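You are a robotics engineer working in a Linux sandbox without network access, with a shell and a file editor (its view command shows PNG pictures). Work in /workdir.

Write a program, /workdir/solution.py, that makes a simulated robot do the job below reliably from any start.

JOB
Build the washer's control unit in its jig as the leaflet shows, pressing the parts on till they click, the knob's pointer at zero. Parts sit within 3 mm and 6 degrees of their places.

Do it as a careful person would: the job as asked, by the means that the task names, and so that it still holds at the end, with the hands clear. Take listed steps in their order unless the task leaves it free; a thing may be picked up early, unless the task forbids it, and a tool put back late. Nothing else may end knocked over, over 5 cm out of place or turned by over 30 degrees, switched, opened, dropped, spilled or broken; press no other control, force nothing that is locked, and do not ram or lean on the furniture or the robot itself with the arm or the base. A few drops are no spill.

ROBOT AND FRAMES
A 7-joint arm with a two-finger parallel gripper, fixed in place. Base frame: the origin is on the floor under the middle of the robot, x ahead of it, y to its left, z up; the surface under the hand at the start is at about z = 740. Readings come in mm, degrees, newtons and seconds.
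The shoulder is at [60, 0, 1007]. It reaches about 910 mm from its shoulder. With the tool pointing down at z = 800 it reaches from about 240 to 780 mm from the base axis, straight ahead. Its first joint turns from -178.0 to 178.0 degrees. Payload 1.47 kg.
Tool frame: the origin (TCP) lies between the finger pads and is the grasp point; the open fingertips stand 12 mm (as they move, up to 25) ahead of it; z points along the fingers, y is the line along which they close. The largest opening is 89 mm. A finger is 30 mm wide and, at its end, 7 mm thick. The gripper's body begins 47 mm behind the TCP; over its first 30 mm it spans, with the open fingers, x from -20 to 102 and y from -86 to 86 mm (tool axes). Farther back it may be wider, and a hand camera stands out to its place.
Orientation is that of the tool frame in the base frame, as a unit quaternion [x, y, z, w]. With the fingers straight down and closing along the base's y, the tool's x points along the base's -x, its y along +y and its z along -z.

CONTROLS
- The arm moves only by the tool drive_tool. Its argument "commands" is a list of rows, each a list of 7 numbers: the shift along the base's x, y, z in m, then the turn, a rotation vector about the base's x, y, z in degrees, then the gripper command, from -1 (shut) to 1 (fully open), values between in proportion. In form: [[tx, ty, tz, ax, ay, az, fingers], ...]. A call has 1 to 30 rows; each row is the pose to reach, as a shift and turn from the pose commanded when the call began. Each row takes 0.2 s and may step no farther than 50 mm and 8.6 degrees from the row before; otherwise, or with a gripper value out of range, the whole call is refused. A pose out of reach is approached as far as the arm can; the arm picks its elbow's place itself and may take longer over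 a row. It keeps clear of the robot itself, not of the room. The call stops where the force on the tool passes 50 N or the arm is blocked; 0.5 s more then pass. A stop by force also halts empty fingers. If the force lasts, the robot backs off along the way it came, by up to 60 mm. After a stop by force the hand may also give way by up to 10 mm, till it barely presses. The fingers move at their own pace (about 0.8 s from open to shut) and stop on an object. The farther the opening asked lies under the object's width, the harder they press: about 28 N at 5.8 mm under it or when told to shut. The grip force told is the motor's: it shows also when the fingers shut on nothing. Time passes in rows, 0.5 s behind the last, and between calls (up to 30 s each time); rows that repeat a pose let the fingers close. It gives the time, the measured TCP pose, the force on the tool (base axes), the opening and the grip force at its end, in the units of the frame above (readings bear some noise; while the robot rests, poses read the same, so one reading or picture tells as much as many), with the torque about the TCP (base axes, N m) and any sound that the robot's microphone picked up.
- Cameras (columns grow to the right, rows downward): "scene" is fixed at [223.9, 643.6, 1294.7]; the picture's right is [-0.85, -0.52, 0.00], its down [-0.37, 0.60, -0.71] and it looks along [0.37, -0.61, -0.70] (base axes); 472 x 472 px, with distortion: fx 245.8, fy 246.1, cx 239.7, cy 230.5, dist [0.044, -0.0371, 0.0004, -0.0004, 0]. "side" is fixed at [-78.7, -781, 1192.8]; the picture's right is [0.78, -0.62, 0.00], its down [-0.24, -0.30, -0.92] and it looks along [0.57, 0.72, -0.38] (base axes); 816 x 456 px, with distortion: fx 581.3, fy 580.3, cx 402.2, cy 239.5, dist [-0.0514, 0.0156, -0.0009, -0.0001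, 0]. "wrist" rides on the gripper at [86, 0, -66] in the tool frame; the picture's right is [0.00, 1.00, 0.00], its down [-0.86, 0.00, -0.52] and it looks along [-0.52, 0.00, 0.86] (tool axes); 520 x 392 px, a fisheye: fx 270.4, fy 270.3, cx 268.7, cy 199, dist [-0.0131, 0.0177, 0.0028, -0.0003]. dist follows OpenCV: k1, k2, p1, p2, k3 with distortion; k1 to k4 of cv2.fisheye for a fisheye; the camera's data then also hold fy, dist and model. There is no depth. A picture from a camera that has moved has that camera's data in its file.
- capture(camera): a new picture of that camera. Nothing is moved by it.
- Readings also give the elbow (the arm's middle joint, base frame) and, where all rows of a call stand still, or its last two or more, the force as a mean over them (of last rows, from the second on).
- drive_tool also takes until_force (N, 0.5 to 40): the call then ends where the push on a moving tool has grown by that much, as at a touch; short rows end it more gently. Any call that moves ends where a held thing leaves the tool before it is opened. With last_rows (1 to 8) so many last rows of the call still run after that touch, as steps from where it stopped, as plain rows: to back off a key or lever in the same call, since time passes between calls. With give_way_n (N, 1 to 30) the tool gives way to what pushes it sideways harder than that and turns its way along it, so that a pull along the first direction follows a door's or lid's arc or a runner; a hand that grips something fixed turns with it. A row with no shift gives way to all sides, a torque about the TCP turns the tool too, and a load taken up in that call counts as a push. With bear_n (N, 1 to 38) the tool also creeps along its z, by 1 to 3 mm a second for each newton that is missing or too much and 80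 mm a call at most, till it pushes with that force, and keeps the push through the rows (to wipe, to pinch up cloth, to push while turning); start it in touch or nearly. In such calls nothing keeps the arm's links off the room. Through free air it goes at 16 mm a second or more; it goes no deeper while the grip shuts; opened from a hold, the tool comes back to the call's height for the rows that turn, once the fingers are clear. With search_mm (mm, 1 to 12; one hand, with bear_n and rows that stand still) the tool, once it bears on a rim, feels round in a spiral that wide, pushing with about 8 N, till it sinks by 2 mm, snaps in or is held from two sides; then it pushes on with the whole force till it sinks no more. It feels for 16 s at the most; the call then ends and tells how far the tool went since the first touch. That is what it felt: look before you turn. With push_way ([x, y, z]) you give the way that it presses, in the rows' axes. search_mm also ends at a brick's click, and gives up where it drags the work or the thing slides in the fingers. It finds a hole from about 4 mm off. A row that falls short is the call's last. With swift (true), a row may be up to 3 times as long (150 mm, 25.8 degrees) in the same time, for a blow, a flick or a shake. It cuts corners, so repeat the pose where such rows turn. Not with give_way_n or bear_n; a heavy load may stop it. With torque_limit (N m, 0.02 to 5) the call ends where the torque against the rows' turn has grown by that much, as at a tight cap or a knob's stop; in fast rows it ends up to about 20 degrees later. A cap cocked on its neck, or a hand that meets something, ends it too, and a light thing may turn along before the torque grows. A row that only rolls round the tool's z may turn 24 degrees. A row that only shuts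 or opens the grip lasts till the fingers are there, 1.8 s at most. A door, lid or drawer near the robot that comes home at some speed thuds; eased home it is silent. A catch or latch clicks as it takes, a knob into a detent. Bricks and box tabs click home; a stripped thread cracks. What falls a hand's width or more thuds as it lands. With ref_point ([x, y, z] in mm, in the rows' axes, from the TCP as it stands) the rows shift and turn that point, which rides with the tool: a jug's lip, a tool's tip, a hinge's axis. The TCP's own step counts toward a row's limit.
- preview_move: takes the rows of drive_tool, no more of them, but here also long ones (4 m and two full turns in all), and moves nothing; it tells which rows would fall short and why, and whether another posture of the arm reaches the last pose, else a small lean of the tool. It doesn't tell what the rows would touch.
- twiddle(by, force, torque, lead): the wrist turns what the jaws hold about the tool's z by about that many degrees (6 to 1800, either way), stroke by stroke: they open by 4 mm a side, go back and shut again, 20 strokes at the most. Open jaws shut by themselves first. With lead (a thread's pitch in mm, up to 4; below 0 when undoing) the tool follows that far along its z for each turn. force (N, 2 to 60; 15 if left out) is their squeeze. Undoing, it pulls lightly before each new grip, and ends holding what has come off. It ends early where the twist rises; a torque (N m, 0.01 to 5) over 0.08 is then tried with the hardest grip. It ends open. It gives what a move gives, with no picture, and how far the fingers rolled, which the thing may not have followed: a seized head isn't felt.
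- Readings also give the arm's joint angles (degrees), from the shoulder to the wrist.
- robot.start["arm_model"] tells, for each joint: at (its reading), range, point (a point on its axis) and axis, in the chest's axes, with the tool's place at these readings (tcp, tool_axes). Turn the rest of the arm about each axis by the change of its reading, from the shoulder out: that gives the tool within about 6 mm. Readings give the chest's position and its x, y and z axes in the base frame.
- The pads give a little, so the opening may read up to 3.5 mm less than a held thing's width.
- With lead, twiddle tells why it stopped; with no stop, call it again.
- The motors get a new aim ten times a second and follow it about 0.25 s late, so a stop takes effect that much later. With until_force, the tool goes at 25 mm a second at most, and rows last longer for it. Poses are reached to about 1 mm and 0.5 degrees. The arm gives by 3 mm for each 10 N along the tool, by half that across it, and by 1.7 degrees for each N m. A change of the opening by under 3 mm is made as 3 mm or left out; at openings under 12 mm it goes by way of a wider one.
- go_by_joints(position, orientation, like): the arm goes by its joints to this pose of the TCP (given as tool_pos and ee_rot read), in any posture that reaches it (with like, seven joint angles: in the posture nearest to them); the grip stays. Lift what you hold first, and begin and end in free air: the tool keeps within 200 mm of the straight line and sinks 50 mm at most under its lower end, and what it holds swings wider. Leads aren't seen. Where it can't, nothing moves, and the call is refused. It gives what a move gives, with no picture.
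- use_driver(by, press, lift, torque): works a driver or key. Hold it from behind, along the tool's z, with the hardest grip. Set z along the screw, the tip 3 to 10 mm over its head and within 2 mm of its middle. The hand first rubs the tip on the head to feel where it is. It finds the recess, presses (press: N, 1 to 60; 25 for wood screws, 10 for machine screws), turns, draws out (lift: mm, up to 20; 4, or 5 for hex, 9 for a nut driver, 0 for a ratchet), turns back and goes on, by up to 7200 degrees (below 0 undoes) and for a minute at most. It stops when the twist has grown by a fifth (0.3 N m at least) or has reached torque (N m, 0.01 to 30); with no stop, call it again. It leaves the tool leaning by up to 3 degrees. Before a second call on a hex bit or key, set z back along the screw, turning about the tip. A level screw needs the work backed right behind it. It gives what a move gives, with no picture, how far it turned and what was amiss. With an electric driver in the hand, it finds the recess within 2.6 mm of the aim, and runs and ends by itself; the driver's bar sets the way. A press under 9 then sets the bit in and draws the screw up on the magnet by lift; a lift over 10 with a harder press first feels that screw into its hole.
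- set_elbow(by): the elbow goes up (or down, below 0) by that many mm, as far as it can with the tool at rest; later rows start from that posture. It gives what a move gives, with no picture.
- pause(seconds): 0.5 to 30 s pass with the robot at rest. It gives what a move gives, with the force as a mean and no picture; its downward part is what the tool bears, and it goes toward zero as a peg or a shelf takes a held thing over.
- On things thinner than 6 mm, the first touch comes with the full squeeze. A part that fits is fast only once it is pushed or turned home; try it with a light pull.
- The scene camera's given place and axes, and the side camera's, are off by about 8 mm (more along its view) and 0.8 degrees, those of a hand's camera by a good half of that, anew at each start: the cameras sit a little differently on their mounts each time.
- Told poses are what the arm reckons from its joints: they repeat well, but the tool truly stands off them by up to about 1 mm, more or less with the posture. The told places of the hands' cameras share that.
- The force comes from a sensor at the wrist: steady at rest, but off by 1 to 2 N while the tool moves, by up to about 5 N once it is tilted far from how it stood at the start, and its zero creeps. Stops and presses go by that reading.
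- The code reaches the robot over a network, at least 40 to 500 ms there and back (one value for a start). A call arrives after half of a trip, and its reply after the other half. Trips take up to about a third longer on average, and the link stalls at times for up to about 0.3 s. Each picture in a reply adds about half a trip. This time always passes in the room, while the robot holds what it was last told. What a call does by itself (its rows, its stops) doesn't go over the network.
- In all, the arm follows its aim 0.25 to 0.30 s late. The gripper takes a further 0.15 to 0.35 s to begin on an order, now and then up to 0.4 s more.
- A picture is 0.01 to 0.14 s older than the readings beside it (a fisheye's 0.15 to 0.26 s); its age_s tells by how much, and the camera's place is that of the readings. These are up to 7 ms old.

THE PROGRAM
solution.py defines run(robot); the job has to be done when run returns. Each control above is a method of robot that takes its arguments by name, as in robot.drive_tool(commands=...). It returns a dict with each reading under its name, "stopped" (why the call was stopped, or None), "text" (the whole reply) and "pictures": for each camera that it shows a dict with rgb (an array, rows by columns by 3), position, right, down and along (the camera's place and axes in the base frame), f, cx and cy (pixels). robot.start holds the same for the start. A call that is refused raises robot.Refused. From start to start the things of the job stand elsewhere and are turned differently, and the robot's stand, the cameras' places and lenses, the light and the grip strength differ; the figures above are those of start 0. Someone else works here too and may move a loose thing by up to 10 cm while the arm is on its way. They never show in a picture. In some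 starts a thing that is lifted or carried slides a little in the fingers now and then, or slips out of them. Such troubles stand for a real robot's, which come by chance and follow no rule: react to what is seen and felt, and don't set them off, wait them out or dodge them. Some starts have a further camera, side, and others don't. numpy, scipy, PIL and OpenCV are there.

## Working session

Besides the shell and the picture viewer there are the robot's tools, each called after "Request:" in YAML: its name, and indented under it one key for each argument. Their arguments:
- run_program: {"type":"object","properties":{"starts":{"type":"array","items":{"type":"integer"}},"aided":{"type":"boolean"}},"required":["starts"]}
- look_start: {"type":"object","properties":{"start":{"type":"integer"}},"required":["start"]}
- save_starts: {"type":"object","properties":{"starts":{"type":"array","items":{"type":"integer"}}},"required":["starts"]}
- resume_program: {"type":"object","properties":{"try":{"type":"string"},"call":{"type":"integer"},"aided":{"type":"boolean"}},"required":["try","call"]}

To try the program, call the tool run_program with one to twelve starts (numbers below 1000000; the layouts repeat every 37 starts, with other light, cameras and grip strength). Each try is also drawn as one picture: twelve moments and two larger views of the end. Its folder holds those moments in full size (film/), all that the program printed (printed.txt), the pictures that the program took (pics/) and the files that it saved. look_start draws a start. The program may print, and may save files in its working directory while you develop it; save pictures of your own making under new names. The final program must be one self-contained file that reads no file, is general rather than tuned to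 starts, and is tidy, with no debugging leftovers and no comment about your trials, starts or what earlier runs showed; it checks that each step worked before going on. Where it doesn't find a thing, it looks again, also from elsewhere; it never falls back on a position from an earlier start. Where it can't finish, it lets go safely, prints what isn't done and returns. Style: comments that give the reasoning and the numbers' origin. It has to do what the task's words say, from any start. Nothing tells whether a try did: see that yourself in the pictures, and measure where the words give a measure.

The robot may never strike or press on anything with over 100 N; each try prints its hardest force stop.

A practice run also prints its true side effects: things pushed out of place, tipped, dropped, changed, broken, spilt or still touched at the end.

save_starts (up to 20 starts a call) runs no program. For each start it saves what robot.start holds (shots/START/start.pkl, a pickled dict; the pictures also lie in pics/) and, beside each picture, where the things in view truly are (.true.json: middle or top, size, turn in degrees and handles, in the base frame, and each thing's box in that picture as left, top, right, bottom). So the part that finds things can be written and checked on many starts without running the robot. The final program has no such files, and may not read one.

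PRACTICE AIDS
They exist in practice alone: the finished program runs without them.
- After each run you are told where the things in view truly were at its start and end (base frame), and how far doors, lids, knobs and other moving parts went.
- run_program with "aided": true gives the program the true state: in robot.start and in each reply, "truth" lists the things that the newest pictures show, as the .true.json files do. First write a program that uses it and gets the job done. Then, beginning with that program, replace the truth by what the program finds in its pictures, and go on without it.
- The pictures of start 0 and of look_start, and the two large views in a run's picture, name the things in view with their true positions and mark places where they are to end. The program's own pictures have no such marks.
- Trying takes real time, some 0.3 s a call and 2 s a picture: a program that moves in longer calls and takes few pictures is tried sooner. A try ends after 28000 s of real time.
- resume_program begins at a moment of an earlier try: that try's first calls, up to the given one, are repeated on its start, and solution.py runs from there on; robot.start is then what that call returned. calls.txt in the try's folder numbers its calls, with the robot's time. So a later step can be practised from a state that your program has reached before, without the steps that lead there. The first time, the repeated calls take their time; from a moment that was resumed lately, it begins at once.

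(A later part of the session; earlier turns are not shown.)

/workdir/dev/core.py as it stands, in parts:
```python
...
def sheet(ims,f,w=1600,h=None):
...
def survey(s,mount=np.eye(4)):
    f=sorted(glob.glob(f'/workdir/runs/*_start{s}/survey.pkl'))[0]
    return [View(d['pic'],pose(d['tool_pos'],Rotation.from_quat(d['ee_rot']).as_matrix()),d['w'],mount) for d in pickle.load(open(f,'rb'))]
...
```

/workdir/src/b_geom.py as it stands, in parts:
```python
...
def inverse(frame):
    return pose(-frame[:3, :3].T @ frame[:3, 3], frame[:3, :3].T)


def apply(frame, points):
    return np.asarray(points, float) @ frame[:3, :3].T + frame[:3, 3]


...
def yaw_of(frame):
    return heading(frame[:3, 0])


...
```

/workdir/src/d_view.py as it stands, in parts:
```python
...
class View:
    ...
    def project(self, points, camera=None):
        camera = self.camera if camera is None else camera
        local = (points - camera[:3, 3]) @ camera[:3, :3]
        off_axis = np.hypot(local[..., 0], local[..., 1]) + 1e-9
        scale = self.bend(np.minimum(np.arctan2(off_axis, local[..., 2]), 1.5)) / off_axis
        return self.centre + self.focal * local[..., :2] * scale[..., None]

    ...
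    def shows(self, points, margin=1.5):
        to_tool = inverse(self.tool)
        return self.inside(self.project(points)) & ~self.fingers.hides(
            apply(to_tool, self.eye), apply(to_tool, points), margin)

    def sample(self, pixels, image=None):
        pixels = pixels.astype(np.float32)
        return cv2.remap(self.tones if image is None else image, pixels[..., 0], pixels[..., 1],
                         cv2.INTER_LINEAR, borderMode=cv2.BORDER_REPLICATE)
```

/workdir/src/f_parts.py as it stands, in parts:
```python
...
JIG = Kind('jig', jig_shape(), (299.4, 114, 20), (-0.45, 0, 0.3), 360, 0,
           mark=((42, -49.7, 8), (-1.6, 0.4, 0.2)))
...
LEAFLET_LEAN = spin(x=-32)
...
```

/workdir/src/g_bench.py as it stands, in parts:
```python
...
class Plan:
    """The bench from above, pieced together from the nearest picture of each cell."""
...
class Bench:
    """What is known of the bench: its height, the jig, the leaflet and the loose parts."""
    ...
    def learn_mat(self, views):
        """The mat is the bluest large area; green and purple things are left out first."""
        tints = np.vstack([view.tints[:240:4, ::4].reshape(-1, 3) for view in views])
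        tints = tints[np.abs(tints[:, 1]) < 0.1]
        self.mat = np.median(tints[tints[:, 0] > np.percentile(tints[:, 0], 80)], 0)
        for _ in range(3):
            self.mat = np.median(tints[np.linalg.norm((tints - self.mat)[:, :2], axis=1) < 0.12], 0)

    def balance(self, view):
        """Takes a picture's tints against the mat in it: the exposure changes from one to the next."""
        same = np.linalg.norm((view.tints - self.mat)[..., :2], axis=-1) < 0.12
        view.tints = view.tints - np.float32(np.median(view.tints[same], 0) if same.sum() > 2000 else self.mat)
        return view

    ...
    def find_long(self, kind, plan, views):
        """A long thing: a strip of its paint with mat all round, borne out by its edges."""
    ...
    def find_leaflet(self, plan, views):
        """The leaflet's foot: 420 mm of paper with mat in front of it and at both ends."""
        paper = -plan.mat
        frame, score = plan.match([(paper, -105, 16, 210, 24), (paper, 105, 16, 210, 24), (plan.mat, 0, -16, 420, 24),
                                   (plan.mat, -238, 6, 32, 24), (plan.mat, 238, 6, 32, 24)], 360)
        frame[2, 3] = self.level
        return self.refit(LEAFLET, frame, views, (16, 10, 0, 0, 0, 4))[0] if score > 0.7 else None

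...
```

```bash
cd /workdir && cat dev/debug.py dev/core.py dev/mk.sh dev/t_bench.py dev/t_plan.py; ls runs/013_start0 | head -20; ls runs/013_start0 | wc -l; du -sh runs; df -h /workdir
```

```text
# ---- development only
import pickle as _pk, time as _time
np.set_printoptions(precision=2, suppress=True, linewidth=200)
_LOG = open('log.txt', 'w'); _VIEWS = []
def _fmt(w):
    if isinstance(w, (float, np.floating)): return f'{w:.2f}'
    if isinstance(w, Thing): return f'<{w.kind.name} {w.frame[:2,3].round(1)} {yaw_of(w.frame @ spin(y=0 if w.upright else -90)):.0f} {"" if w.upright else "LYING "}b={w.belief:.2f}>'
    if isinstance(w, Grasp): return f'<{w.use} yaw {heading(w.tool[:3,1])-90:.0f} lean {np.degrees(np.arcsin(w.tool[2,0])):.0f}/{np.degrees(np.arcsin(w.tool[2,1])):.0f}>'
    if isinstance(w, np.ndarray) and w.shape == (4, 4): return f'[{w[:3,3].round(1)}]'
    if isinstance(w, (tuple, list)): return '(' + ' '.join(_fmt(x) for x in w) + ')'
    return str(w)
def _say(self, *words):
    print(f'{self.arm.reply["clock"]:6.1f} c{self.arm.calls} v{len(_VIEWS)-1}', *map(_fmt, words), file=_LOG, flush=True)
Builder.say = _say
Arm.calls = 0
_note, _look, _build, _run = Arm.note, Arm.look, Builder.build, run
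def _n(self, reply):
    self.calls += 1
    heard = [l for l in reply['text'].splitlines() if l.startswith('heard') and 'snap' not in l]
    if heard or reply['stopped'] and 'push' not in reply['stopped']:
        print(f'{reply["clock"]:6.1f} c{self.calls} !!', reply['stopped'], heard, reply['grip_width'], file=_LOG, flush=True)
    return _note(self, reply)
def _l(self):
    self.calls += 1
    picture = self.robot.capture(camera='wrist')['pictures']['wrist']
    b = _B[0]
    _VIEWS.append(dict(pic=picture, tool=self.tool, w=self.opening, mount=self.mount, level=b.bench.level, mat=b.bench.mat,
                       held=b.held and (b.held.kind.name, b.held.frame.copy()), unit=[(t.kind.name, t.frame.copy()) for t in b.unit],
                       things=[(t.kind.name, t.frame.copy()) for t in b.bench.things]))
    _pk.dump(_VIEWS[-1], open(f'v{len(_VIEWS)-1:03d}.pkl', 'wb'))
    return View(picture, self.tool, self.opening, self.mount)
def _b(self, step):
    self.say('=====', step[0].name, step[2])
    return _build(self, step)
_B = []
_init = Builder.__init__
def _i(self, robot):
    _init(self, robot); _B.append(self)
Arm.note, Arm.look, Builder.build, Builder.__init__ = _n, _l, _b, _i
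def run(robot):
    _go = robot.go_by_joints
    def go(**k):
        try: return _go(**k)
        except robot.Refused as e:
            _B[0].say('!! REFUSED', e, np.array(k['position']), np.array(k['like']), _B[0].arm.joints); raise
    robot.go_by_joints = go
    t = _time.time()
    _run(robot)
    _B[0].say('END', _time.time() - t, _time.process_time())
import glob,pickle,sys,os,json,time
for _f in sorted(glob.glob('/workdir/src/[a-y]_*.py')): exec(compile(open(_f).read(),_f,'exec'))
np.set_printoptions(precision=2,suppress=True,linewidth=170)
def loadview(f,mount=np.eye(4)):
    d=pickle.load(open(f,'rb'))
    return View(d['pic'],pose(d['tool_pos'],Rotation.from_quat(d['ee_rot']).as_matrix()),d['w'],mount)
def draw(v,es,frames,k=4,pad=15,full=False):
    px=np.vstack([e.pixels for e in es if len(e.pixels)])
    lo=np.maximum(px.min(0).astype(int)-pad,0); hi=np.minimum(px.max(0).astype(int)+pad,v.rgb.shape[1::-1])
    if full: lo=np.zeros(2,int); hi=np.array(v.rgb.shape[1::-1])
    im=(255*(v.rgb[lo[1]:hi[1],lo[0]:hi[0],::-1]/255.)**.65).astype(np.uint8)
    im=cv2.resize(im,None,fx=k,fy=k,interpolation=cv2.INTER_CUBIC)
    for e,f in zip(es,frames):
        if not len(e.points): continue
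        for p,s in zip(v.project(apply(f,e.points)),e.support(f)):
            q=((p-lo+.5)*k-.5).round().astype(int); cv2.circle(im,tuple(q.tolist()),1,(0,int(255*s),int(255*(1-s))),-1)
    return im
def sheet(ims,f,w=1600,h=None):
    if h: ims=[cv2.resize(i,(max(1,int(i.shape[1]*h/i.shape[0])),h),interpolation=cv2.INTER_AREA) for i in ims]
    rows=[[]]
    for i in ims:
        if rows[-1] and sum(j.shape[1] for j in rows[-1])+i.shape[1]>w: rows.append([])
        rows[-1].append(i)
    W=max(sum(j.shape[1] for j in r) for r in rows); out=[]
    for r in rows:
        H=max(j.shape[0] for j in r); a=np.zeros((H,W,3),np.uint8); x=0
        for j in r: a[:j.shape[0],x:x+j.shape[1]]=j; x+=j.shape[1]
        out.append(a)
    cv2.imwrite(f,np.vstack(out))
def survey(s,mount=np.eye(4)):
    f=sorted(glob.glob(f'/workdir/runs/*_start{s}/survey.pkl'))[0]
    return [View(d['pic'],pose(d['tool_pos'],Rotation.from_quat(d['ee_rot']).as_matrix()),d['w'],mount) for d in pickle.load(open(f,'rb'))]
def truth(s):
    T=[]
    for f in sorted(glob.glob(f'/workdir/shots/{s}/pics/*.true.json')):
        for t in json.load(open(f))['things']:
            if not any(u['name']==t['name'] and u['centre']==t['centre'] for u in T): T.append(t)
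    return T
KINDS={k.name:k for k in SMALL_KINDS+(HOUSING,BOARD,FASCIA,JIG)}
def dv(run,n):
    d=pickle.load(open(f'/workdir/runs/{run}/v{n:03d}.pkl','rb')); v=View(d['pic'],d['tool'],d['w'],d['mount']); v.d=d
    v.unit=[Thing(KINDS[a],b) for a,b in d['unit']]; v.things=[Thing(KINDS[a],b) for a,b in d['things']]
    v.held=d['held'] and Thing(KINDS[d['held'][0]],d['tool']@d['held'][1])
    v.bench=Bench(d['level']); v.bench.mat=d['mat']; v.bench.edge=np.float32([[[-2e3,-2e3]],[[2e3,-2e3]],[[2e3,2e3]],[[-2e3,2e3]]])
    if d['mat'] is not None: v.bench.balance(v)
    v.covers=lambda but:[(t.kind.shape,t.frame) for t in v.unit+[v.held] if t and t is not but]
    return v
def plain(v,k=1):
    return cv2.resize((255*(v.rgb[...,::-1]/255.)**.7).astype(np.uint8),None,fx=k,fy=k,interpolation=cv2.INTER_CUBIC)
#!/bin/bash
# usage: mk.sh extra.py ... : builds solution.py from src plus the extra files
cd /workdir; cat src/[a-y]_*.py "$@" > solution.py; python3 -m py_compile solution.py
from core import *
NAME={HOUSING:'unit housing',BOARD:'circuit board',FASCIA:'fascia',CAPACITOR:'purple capacitor',RED_CAP:'red button cap',GREY_CAP:'grey button cap'}
for s in map(int,sys.argv[1:]):
    t0=time.time(); vs=survey(s); T=truth(s); b=Bench(740); b.learn_mat(vs); [b.balance(v) for v in vs]
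    plan=Plan(vs,(60,0),960,748); b.edge=plan.outline(); o=[]
    for k in (JIG,HOUSING,BOARD,FASCIA):
        th,q=b.find_long(k,plan,vs)
        if k is JIG: jig=th.frame; o.append(f'jig {jig[:2,3]} {yaw_of(jig):.1f} s={th.belief:.2f} q={q:.2f}'); continue
        t=[t for t in T if t['name']==NAME[k]][0]; d=inverse(flat(*t['centre'],t['yaw']))@th.frame
        o.append(f'{k.name[:5]} {d[:2,3].round()} {yaw_of(d):.0f} s={th.belief:.2f} q={q:.2f}')
    f,sc=b.find_leaflet(plan); d=inverse(jig)@f; o.append(f'leaf {d[:2,3].round()} {yaw_of(d):.0f} s={sc:.2f}')
    t1=time.time(); bad=[]; good=[]
    for v in vs:
        for m,mask in b.spots(v):
            th=b.recognise(v,mask)
            t=min(T,key=lambda t:np.hypot(*(m[:2]-t['centre'][:2]))); near=np.hypot(*(m[:2]-t['centre'][:2]))<25
            if th is None: bad.append(('none',t['name'] if near else m.round())); continue
            ok=(NAME.get(th.kind,th.kind.name)==t['name']) if near else th.kind in (GREY_CAP,GREEN_CAP)
            if ok and near and th.kind.period and th.kind is not SELECTOR and abs(wrap(yaw_of(th.frame)-t['yaw'],th.kind.period))>12: bad.append(('yaw',th.kind.name,round(th.belief,2),int(np.linalg.norm(m-v.eye))))
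            if ok and th.kind is SELECTOR and th.upright: ok=False
            if ok: good.append(th.belief)
            else: bad.append((th.kind.name,round(th.belief,2),t['name'] if near else m.round(),int(np.linalg.norm(m-v.eye))))
    print(s,*o,sep=' | '); print('   ',len(good),np.percentile(good,[0,10,50]),bad,f'{t1-t0:.1f}s {time.time()-t1:.1f}s')
from core import *
import collections
NAME={'unit housing':HOUSING,'circuit board':BOARD,'purple capacitor':CAPACITOR,'red button cap':RED_CAP,'grey button cap':GREY_CAP}
NAME.update({k.name:k for k in SMALL_KINDS+(FASCIA,)})
def lean_of(t): 
    z=t[:3,2]; return f"{np.degrees(np.arcsin(t[2,0])):.0f}/{np.degrees(np.arcsin(t[2,1])):.0f}"
for s in map(int,sys.argv[1:]):
    t0=time.time(); st=pickle.load(open(f'/workdir/shots/{s}/start.pkl','rb')); k=Kinematics(st)
    vs=survey(s); T=truth(s); b=Bench(740); b.learn_mat(vs); [b.balance(v) for v in vs]
    plan=Plan(vs,(60,0),960,748); b.edge=plan.outline(); b.jig=b.find_long(JIG,plan,vs).frame; b.leaflet=b.find_leaflet(plan,vs)
    d=inverse(b.jig)@b.leaflet
    for kk in (HOUSING,BOARD,FASCIA): b.things.append(b.find_long(kk,plan,vs))
    for v in vs: b.update(v)
    print(s,'leaf',d[:2,3].round(),round(yaw_of(d),1),len(b.things),'missing',[x.name for x in (collections.Counter(x[0] for x in STEPS)-collections.Counter(t.kind for t in b.things)).elements()],f'{time.time()-t0:.0f}s')
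    p=Planner(k,b); q=np.zeros(7)
    for kind,*_ in STEPS:
        c=[t for t in b.things if t.kind is kind]
        if not c: continue
        th=c[0]; o=[]; t0=time.time(); r0=k.radius(th.middle)
        for i in range(4):
            r=p.plan(th,q)
            if r is None: o.append('NONE'); break
            g,place=r
            if g.use=='seat': break
            o.append(f'{g.use} lean {lean_of(g.tool)} w{g.width} ->r{k.radius(place[:3,3]):.0f}'); th.frame=place
        if o: print('   ',kind.name,f'r{r0:.0f}',o,f'{time.time()-t0:.1f}s')
        b.things.remove(th)
calls.txt
film
film.png
log.txt
pics
printed.txt
solution.py
v000.pkl
v001.pkl
v002.pkl
v003.pkl
v004.pkl
v005.pkl
v006.pkl
v007.pkl
v008.pkl
v009.pkl
v010.pkl
v011.pkl
v012.pkl
50
295M	runs
Filesystem      Size  Used Avail Use% Mounted on
/dev/vda        252G  1.8G   80G   3% /
```

View /workdir/start0/pics/000_scene.png

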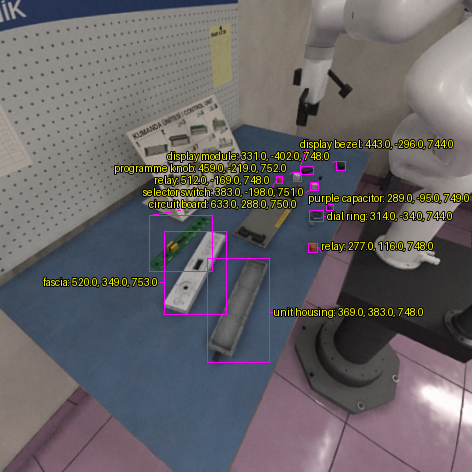

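```bash
cd /workdir && cut -c1-170 runs/013_start0/log.txt | grep -v '!!' | head -130
```

```text
  63.4 c54 v15 calibrated 739.91 [-3.38  1.2   6.04] [ 0.39 -0.03  0.22] [455.72  40.37] -90.00 0.81
  63.4 c54 v15 ===== housing 0
  77.7 c58 v16 seen housing <housing [370.4 373.6] -81 b=0.76> (<seat yaw -81 lean 0/0> None)
  84.2 c61 v16 gripped 58.70 59.40 27.90 [-0.33 -0.17 -0.14]
  90.8 c65 v17 base jig [ 0.33 -0.24] -0.03 0.64
  90.8 c65 v17 held [ 0.2   0.   -0.18] [ 0.   -0.22 -0.  ] 0.59
  90.8 c65 v17 held [ 0.12 -0.28  0.  ] [ 0.  -0.   0.1] 0.58
  96.7 c70 v17 settled [-0.09  0.05 16.8 ] [-0.24  0.08  0.24] (0.10 0.20 -0.50) 0 58.70
  98.5 c71 v17 touch [ 0.21 -0.05  6.3 ] [-0.32 -0.    0.07] (-0.40 0.10 -0.80) 0 58.70
 100.2 c72 v17 light [ 0.11 -0.05 -0.  ] [-0.08  0.08  0.07] (0.30 -0.20 8.40) 0 58.70
 102.0 c73 v17 press [ 0.31  0.05 -0.2 ] [-0.08 -0.24  0.16] (1.10 1.00 22.40) 0 58.70
 103.5 c74 v17 unloaded [ 0.31 -1.15 -0.1 ] [ 0.24 -0.4   0.16] (0.40 -0.70 4.50) 0 58.70
 110.9 c80 v18 base housing [-0.08  1.45] -0.09 0.65
 110.9 c80 v18 ===== circuit board 0
 117.0 c83 v19 seen circuit board <circuit board [633.7 288.1] -90 b=0.88> (<seat yaw -90 lean 0/0> None)
 123.2 c86 v19 gripped 22.10 22 27.50 [ 0.04 -0.19  0.18]
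 128.3 c90 v20 base housing [ 0.27 -1.85] -0.06 0.56
 128.3 c90 v20 held [ 0.02 -0.   -0.84] [0.   0.09 0.  ] 0.74
 128.3 c90 v20 held [-0.27  0.38  0.  ] [-0.   -0.   -0.03] 0.74
 134.2 c95 v20 settled [-0.06  0.25 17.2 ] [ 0.08  0.24 -0.04] (0.00 0.00 -0.60) 0 22.10
 136.6 c96 v20 touch [-0.06  0.25 -0.1 ] [ 0.08  0.24 -0.04] (0.00 0.10 0.50) 0 22.10
 138.4 c97 v20 light [ 0.35  1.24 -0.4 ] [ 0.    0.16 -0.04] (-1.30 -0.30 13.10) 0 22.10
 140.1 c98 v20 press [ 0.35  1.14 -0.5 ] [-0.24  0.08  0.12] (0.70 0.90 24.30) 0 22.10
 141.6 c99 v20 unloaded [ 0.24 -1.05 -0.1 ] [-0.   -0.16 -0.04] (2.40 -0.60 2.70) 0 22.10
 148.6 c105 v21 base circuit board [-0.38 -0.58] 0.17 0.83
 148.6 c105 v21 ===== capacitor -109
 152.1 c108 v22 seen capacitor <capacitor [289.2 -95.3] 0 b=0.49> (<seat yaw -195 lean 0/0> None)
 158.0 c111 v22 gripped 15.80 16 28.20 [ 0.06 -0.16 -0.35]
 164.1 c115 v23 base circuit board [ 0.41 -0.08] 0.03 0.78
 164.1 c115 v23 held [-0.19  0.    0.87] [-0.    4.64 -0.  ] 0.68
 164.1 c115 v23 held [-0.94 -0.06  0.  ] [0. 0. 0.] 0.63
 170.0 c120 v23 settled [ 0.02  0.12 16.9 ] [-0.08 -0.24 -0.14] (0.00 0.30 -0.10) 0 15.80
 172.0 c121 v23 touch [-0.38 -0.08  3.2 ] [-0.08 -0.24 -0.14] (0.00 0.20 0.00) 0 15.80
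 173.8 c122 v23 light [-0.78 -1.58 -0.5 ] [ 0.41 -0.24 -0.14] (-1.10 -0.70 13.20) 1 15.80
 175.3 c123 v23 unloaded [-0.08  0.42 -0.4 ] [ 0.08 -0.24 -0.3 ] (1.90 2.00 0.20) 1 15.80
 178.6 c125 v23 ===== selector switch -74
 183.9 c129 v24 seen selector switch <selector switch [ 372.5 -184.2] -51 LYING b=0.59> (<flip yaw -231 lean -28/0> [[ 501.8 -255.   739.9]])
 190.3 c132 v24 gripped 22.10 22 27.40 [ 0.24  0.4  -0.04]
 199.8 c136 v24 laid [-0.18 -0.51  1.1 ] (-0.90 0.40 -0.10) 22.10
 207.3 c142 v25 seen selector switch <selector switch [ 502.2 -255.6] -30 b=0.67> (<seat yaw -210 lean 0/0> None)
 211.7 c145 v26 seen selector switch <selector switch [ 502.2 -255.7] -30 b=0.67> (<seat yaw -210 lean 0/0> None)
 217.7 c148 v26 gripped 22.10 22 28.00 [-0.13 -0.06 -0.02]
 223.7 c152 v27 base circuit board [ 1.17 -0.15] 0.05 0.82
 223.7 c152 v27 held [-1.68 -0.    1.35] [ 0.   -0.77 -0.  ] 0.81
 223.7 c152 v27 held [-0.28 -0.08  0.  ] [ 0.   -0.   -1.16] 0.73
 229.5 c157 v27 settled [-0.08  0.1  16.9 ] [-0.08 -0.08  0.21] (-0.30 0.30 0.10) 0 22.10
 231.8 c158 v27 touch [0.33 0.59 1.4 ] [-0.08 -0.08  0.21] (-0.10 0.40 0.90) 0 22.10
 233.6 c159 v27 light [-0.31 -1.2   1.1 ] [ 0.48 -0.33  0.21] (0.10 0.60 12.40) 0 22.10
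 235.2 c160 v27 press [-0.41 -1.3  -0.  ] [0.41 0.08 0.21] (-0.80 0.00 25.00) 1 22.10
 236.8 c161 v27 unloaded [-0.08  0.3   0.1 ] [ 0.08  0.08 -0.11] (0.70 1.20 4.80) 1 22.10
 239.8 c163 v27 ===== display module 0
 245.2 c167 v28 seen display module <display module [ 331.4 -402.7] 121 b=0.80> (<seat yaw -239 lean 0/0> None)
 251.2 c170 v28 gripped 22.10 21.70 28.00 [-0.49 -0.24  0.29]
 256.6 c174 v29 base circuit board [-0.43  0.06] -0.07 0.84
 256.6 c174 v29 held [ 0.7   0.   -1.16] [-0.    1.67  0.  ] 0.72
 256.6 c174 v29 held [-1.11  0.49  0.  ] [ 0.    0.   -0.34] 0.77
 262.4 c179 v29 settled [-0.01 -0.05 17.8 ] [-0.   -0.16  0.16] (0.00 0.30 0.20) 0 22.10
 264.8 c180 v29 touch [0.09 0.25 1.5 ] [-0.4   0.08 -0.33] (0.10 0.40 1.00) 0 22.10
 266.5 c181 v29 light [-0.1   1.35  1.4 ] [-0.32  0.33 -0.33] (-0.50 1.10 11.50) 0 22.10
 268.2 c182 v29 press [-0.1   1.35  0.4 ] [-0.41 -0.08 -0.33] (-0.40 0.70 25.60) 1 22.10
 269.7 c183 v29 unloaded [-0.11  0.15  0.4 ] [-0.24 -0.08 -0.33] (0.60 -0.60 4.30) 1 22.10
 272.3 c185 v29 ===== buzzer 38
 276.7 c189 v30 seen buzzer <buzzer [ 374.7 -265.6] 0 b=0.77> (<seat yaw -210 lean 0/0> None)
 279.9 c192 v31 seen buzzer <buzzer [ 374.4 -265.4] 0 b=0.78> (<seat yaw -210 lean 0/0> None)
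 285.6 c195 v31 gripped 12.90 12.60 27.70 [ 0.21 -0.03  0.44]
 290.9 c199 v32 base circuit board [-0.08 -0.24] 0.05 0.82
 290.9 c199 v32 held [ 0.44  0.   -1.22] [ 0.  -3.2  0. ] 0.83
 290.9 c199 v32 held [-0.36  0.2   0.  ] [-0.  0. -0.] 0.77
 296.6 c204 v32 settled [ 0.27  0.56 17.5 ] [0.16 0.16 0.22] (-0.20 0.50 0.30) 0 12.90
 298.9 c205 v32 touch [-0.33  0.46  1.5 ] [0.16 0.16 0.22] (-0.40 0.40 0.90) 0 12.90
 300.6 c206 v32 light [-0.03  1.66  1.2 ] [-0.32  0.16  0.22] (-0.40 0.30 13.20) 0 12.90
 302.3 c207 v32 press [-0.13  1.46 -0.4 ] [-0.32 -0.    0.22] (-1.00 0.00 25.90) 1 12.90
 303.8 c208 v32 unloaded [-0.13  0.16  0.  ] [-0.08 -0.08  0.14] (2.90 0.80 2.60) 1 12.90
 306.4 c210 v32 ===== relay 62
 311.2 c214 v33 seen relay <relay [276.9 115.9] 42 b=0.72> (<seat yaw -138 lean 0/0> None)
 316.6 c217 v33 gripped 19.10 19 27.40 [-0.31  0.23 -0.02]
 321.9 c221 v34 base circuit board [-0.06  0.1 ] -0.04 0.81
 321.9 c221 v34 held [ 0.11 -0.   -0.46] [-0.    1.13  0.  ] 0.92
 321.9 c221 v34 held [-0.54  0.13  0.  ] [ 0.   -0.    0.23] 0.87
 327.8 c226 v34 settled [-0.07 -0.39 17.1 ] [ 0.08 -0.08  0.17] (-0.10 0.30 0.00) 0 19.10
 330.0 c227 v34 touch [-0.37  0.    1.4 ] [ 0.08 -0.08  0.17] (-0.30 0.30 1.00) 0 19.10
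 331.7 c228 v34 light [-0.48  1.2   1.1 ] [-0.41 -0.08  0.09] (-0.80 0.40 13.00) 0 19.10
 333.4 c229 v34 press [-0.28  1.1  -0.2 ] [-0.32  0.16  0.09] (-1.40 0.60 25.90) 1 18.80
 334.9 c230 v34 unloaded [-0.57  0.    0.3 ] [-0.08  0.24  0.25] (0.90 0.70 4.90) 1 18.80
 338.1 c232 v34 ===== relay 86
 343.5 c236 v35 seen relay <relay [ 513.  -168.9] 63 b=0.73> (<seat yaw -117 lean 0/0> None)
 349.1 c239 v35 gripped 19.10 19 28.10 [ 0.09  0.08 -0.22]
 353.1 c243 v36 base circuit board [-0.11  3.  ] -0.28 0.72
 353.1 c243 v36 held [ 1.62  0.   -2.27] [-0.    0.53 -0.  ] 0.92
 353.1 c243 v36 held [-0.64  0.29  0.  ] [ 0.   0.  -0.2] 0.79
 358.9 c248 v36 settled [ 0.03 -0.03 16.5 ] [-0.16  0.   -0.14] (-0.10 0.40 0.20) 0 19.10
 360.8 c249 v36 touch [-0.07  0.67  5.2 ] [-0.16  0.   -0.14] (0.00 0.50 0.90) 0 19.10
 362.5 c250 v36 light [-0.46  1.98  4.9 ] [ 0.16 -0.   -0.14] (-0.60 0.80 12.90) 0 19.10
 379.4 c251 v36 search [-1.11 -4.22  1.3 ] [-1.94  0.33 -0.3 ] (9.90 -1.20 4.60) 0 19.10
 379.4 c251 v36 (clock: 379.4 tool_pos: [452.3, -47.0, 793.7])
 381.1 c252 v36 press [-0.99 -2.52 -0.2 ] [-0.65  0.16 -0.14] (-0.20 1.60 26.50) 1 18.80
 382.7 c253 v36 unloaded [-0.79 -2.62 -0.  ] [-0.4   0.08 -0.06] (2.20 -1.60 4.00) 1 18.80
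 385.7 c255 v36 ===== relay 110
 390.2 c259 v37 seen relay <relay [ 549.8 -401.4] 70 b=0.67> (<seat yaw -110 lean 0/0> None)
 395.9 c262 v37 gripped 18.80 19 28.30 [0.09 0.51 0.08]
 400.9 c266 v38 base circuit board [ 0.37 -2.57] 0.14 0.72
 400.9 c266 v38 held [-1.09  0.    0.27] [ 0.  -1.4  0. ] 0.94
 400.9 c266 v38 held [-0.59  0.08  0.  ] [ 0.   -0.    0.31] 0.88
 406.7 c271 v38 settled [ 0.33 -0.13 16.6 ] [-0.08  0.08  0.11] (0.20 0.20 0.10) 0 18.80
 408.7 c272 v38 touch [0.13 0.17 3.  ] [-0.    0.16  0.11] (0.00 0.20 0.10) 0 18.80
 410.4 c273 v38 light [0.22 2.07 0.2 ] [ 0.08 -0.08  0.03] (-1.00 0.10 11.30) 1 18.80
 411.9 c274 v38 unloaded [ 0.23 -0.13 -0.  ] [0.32 0.   0.36] (2.60 -0.40 2.50) 1 18.80
 414.9 c276 v38 ===== fascia 0
 421.5 c280 v39 seen fascia <fascia [525.2 329.2] 102 b=0.45> (<seat yaw -78 lean 0/0> None)
 428.1 c283 v39 gripped 58.70 59 27.80 [ 0.12 -0.18 -0.04]
 435.2 c287 v40 base housing [0. 0.] 0.00 0.00
 435.2 c287 v40 held [-5.36  0.   -0.37] [-0.   -0.12  0.  ] 0.42
 435.2 c287 v40 held [-0.29  0.06  0.  ] [-0.   -0.   -0.03] 0.42
 441.1 c292 v40 settled [-0.37 -0.62 17.1 ] [-0.   -0.16  0.23] (0.10 0.00 -0.40) 0 58.70
 442.3 c293 v40 touch [-0.17 -0.72 15.8 ] [-0.   -0.16  0.23] (-0.20 -0.20 0.40) 0 58.70
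 444.0 c294 v40 light [-0.77 -1.72  9.7 ] [-0.   -1.78  0.15] (-2.50 0.30 10.70) 0 58.70
 460.9 c295 v40 search [2.25 3.67 9.1 ] [ 0.16 -1.13 -2.45] (-1.70 -0.10 8.60) 0 58.70
 460.9 c295 v40 (clock: 460.9 tool_pos: [451.4, 37.5, 796.8])
 462.4 c296 v40 unloaded [2.25 3.77 9.2 ] [ 0.16 -1.13 -2.45] (2.10 1.90 0.30) 0 58.70
 467.1 c301 v41 base housing [0. 0.] 0.00 0.00
 467.1 c301 v41 held [ 0.02  0.   -0.92] [ 0.   -3.83  0.  ] 0.43
 467.1 c301 v41 held [ 0.18 -0.23  0.  ] [0.   0.   1.31] 0.32
 473.0 c306 v41 settled [ 0.14  0.48 16.7 ] [ 0.08 -0.08 -0.02] (0.10 0.30 -0.30) 0 58.70
 474.7 c307 v41 touch [-0.57 -0.72 10.6 ] [ 0.08 -0.24 -0.02] (-0.10 -0.30 0.70) 0 58.70
 476.4 c308 v41 light [-0.17 -1.12  9.2 ] [ 0.08 -0.89 -0.1 ] (0.10 0.70 11.20) 0 58.70
 493.3 c309 v41 search [-2.36  0.59  8.4 ] [-0.24 -0.89 -1.48] (-6.30 1.00 13.40) 0 59.10
 493.3 c309 v41 (clock: 493.3 tool_pos: [454.5, 42.1, 796.1])
 494.8 c310 v41 unloaded [-1.95  3.89  8.8 ] [-0.24 -1.05 -2.93] (-2.80 0.40 0.00) 0 59.10
 499.7 c315 v42 base housing [0. 0.] 0.00 0.00
 499.7 c315 v42 held [ 3.49  0.   -1.83] [ 0.   -2.74 -0.  ] 0.33
```

```bash
cd /workdir && cat runs/013_start0/printed.txt | tail -30; tail -5 runs/013_start0/calls.txt; ls runs/013_start0/pics | head -3; ls runs/011_start1 runs/011_start1/pics | head -30
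```

```text
Stopped: the fascia did not go home. Not fitted: fascia, dial ring, display bezel, programme knob, red cap, grey cap, grey cap, grey cap, green cap
321 507.3 s drive_tool
322 509.1 s drive_tool
323 526.0 s drive_tool
324 527.5 s drive_tool
325 528.6 s drive_tool
000_scene.json
000_scene.png
000_side.json
runs/011_start1:
calls.txt
film
film.png
pics
printed.txt
solution.py
survey.pkl

runs/011_start1/pics:
000_scene.json
000_scene.png
000_side.json
000_side.png
000_wrist.json
000_wrist.png
004_wrist.json
004_wrist.png
007_wrist.json
007_wrist.png
011_wrist.json
011_wrist.png
014_wrist.json
014_wrist.png
018_wrist.json
018_wrist.png
021_wrist.json
021_wrist.png
025_wrist.json
025_wrist.png
```

```bash
cd /workdir/dev && cat > t_leaf.py <<'EOF'
from core import *
ims=[]
for s in range(9):
    vs=survey(s); b=Bench(740); b.learn_mat(vs); [b.balance(v) for v in vs]
    plan=Plan(vs,(60,0),960,748); lf=b.find_leaflet(plan,vs); jig=b.find_long(JIG,plan,vs).frame
    d=inverse(jig)@lf
    u,w=np.meshgrid(np.arange(-230,230,.85),np.arange(330,-10,-.85))
    P=apply(lf@LEAFLET_LEAN,np.stack([u,0*u,w],-1))
    best=max(vs,key=lambda v:v.shows(P[::20,::20].reshape(-1,3)).mean()-np.linalg.norm(v.eye-P[200,270])/3000)
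    im=best.sample(best.project(P),best.rgb)[...,::-1].copy()
    im=(255*(im/max(1,np.percentile(im,95))).clip(0,1)**1.0).astype(np.uint8)
    cv2.putText(im,f'{s} {d[:2,3].round()} {yaw_of(d):.0f}',(5,15),0,.5,(0,0,255),1)
    ims.append(im)
sheet(ims,'/workdir/tmp/leaf.png',1640)
EOF
python3 t_leaf.py
```

```text
(no output)
```

View /workdir/tmp/leaf.png

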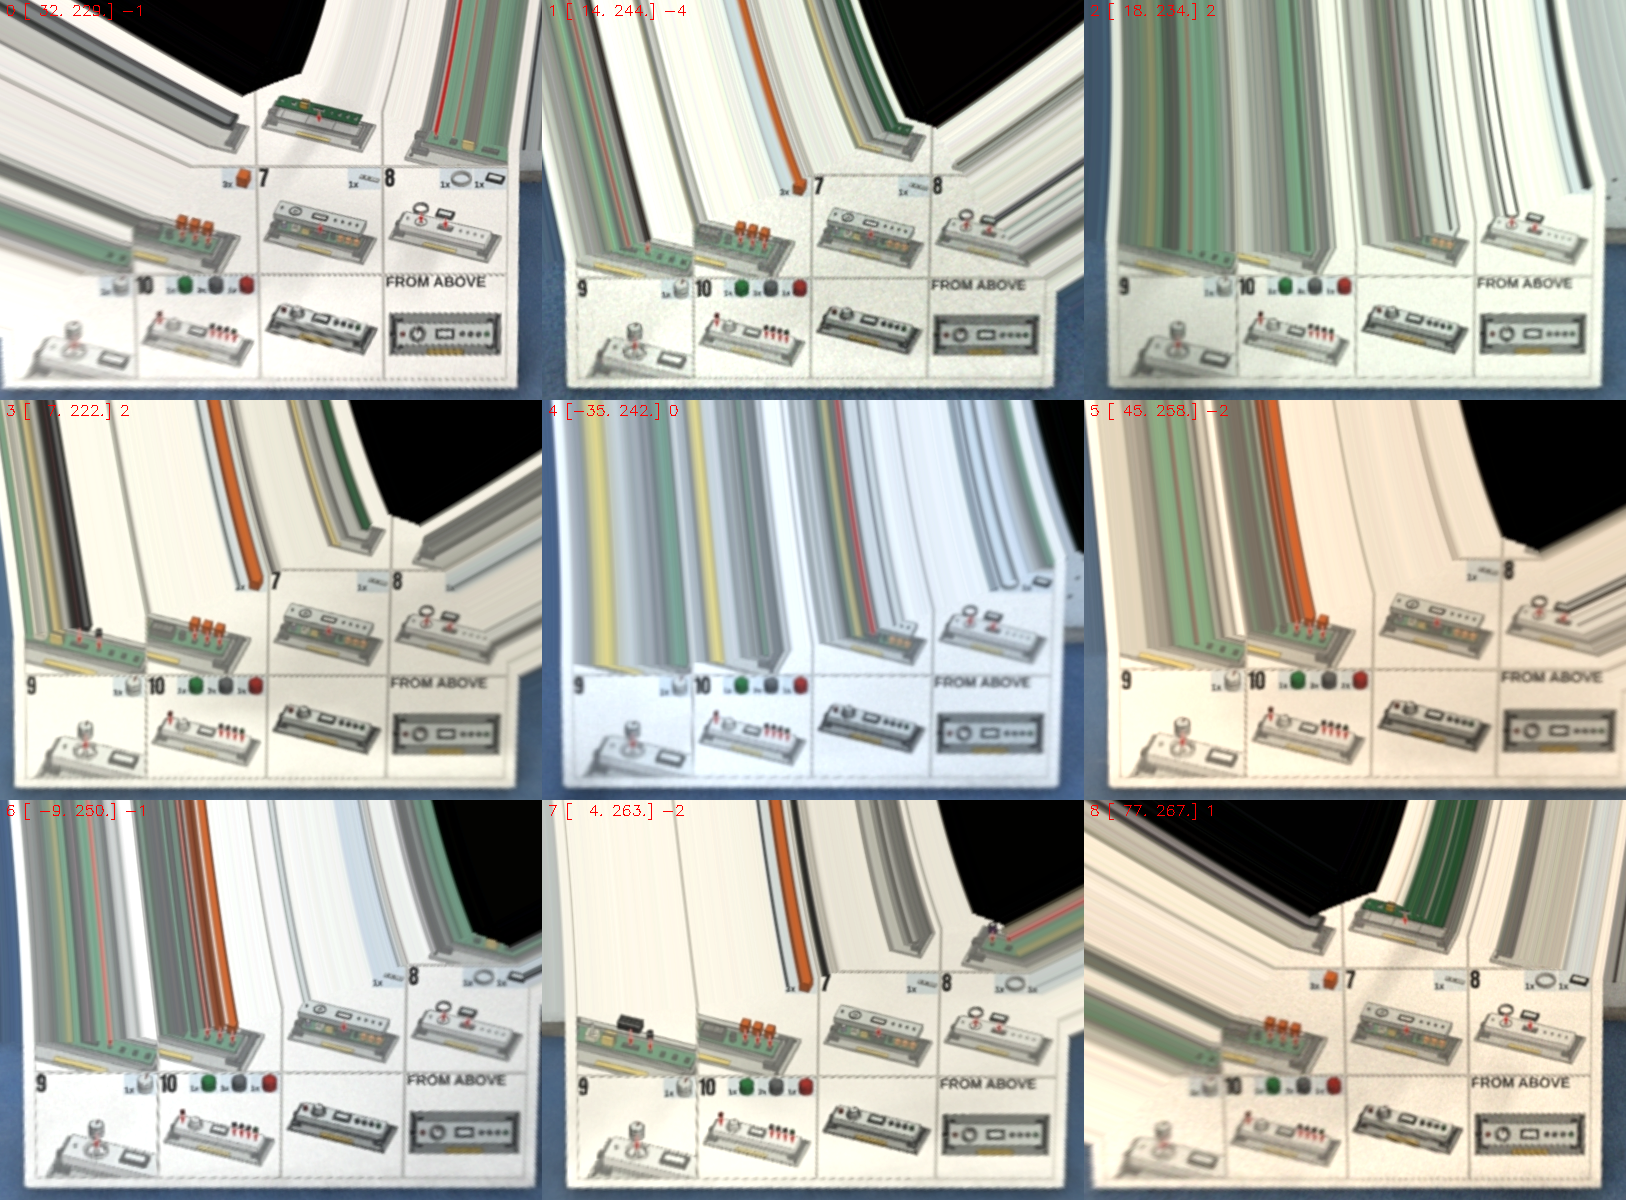

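```bash
cd /workdir/dev && sed -e 's/np.arange(-230,230,.85),np.arange(330,-10,-.85)/np.arange(-10,220,.28),np.arange(75,15,-.28)/' -e 's/P\[200,270\]/P[100,400]/' t_leaf.py > t_leaf2.py && python3 - <<'EOF'
s=open('/workdir/dev/t_leaf2.py').read()
s=s.replace("    cv2.putText","    g=im.astype(np.float32); g/=np.percentile(g.reshape(-1,3),90,axis=0); m=g.mean(2,keepdims=True); im=(255*(m+2.5*(g-m)).clip(0,1)**.7).astype(np.uint8)\n    cv2.putText").replace('1640','1660')
open('/workdir/dev/t_leaf2.py','w').write(s)
EOF
python3 t_leaf2.py
```

```text
(no output)
```

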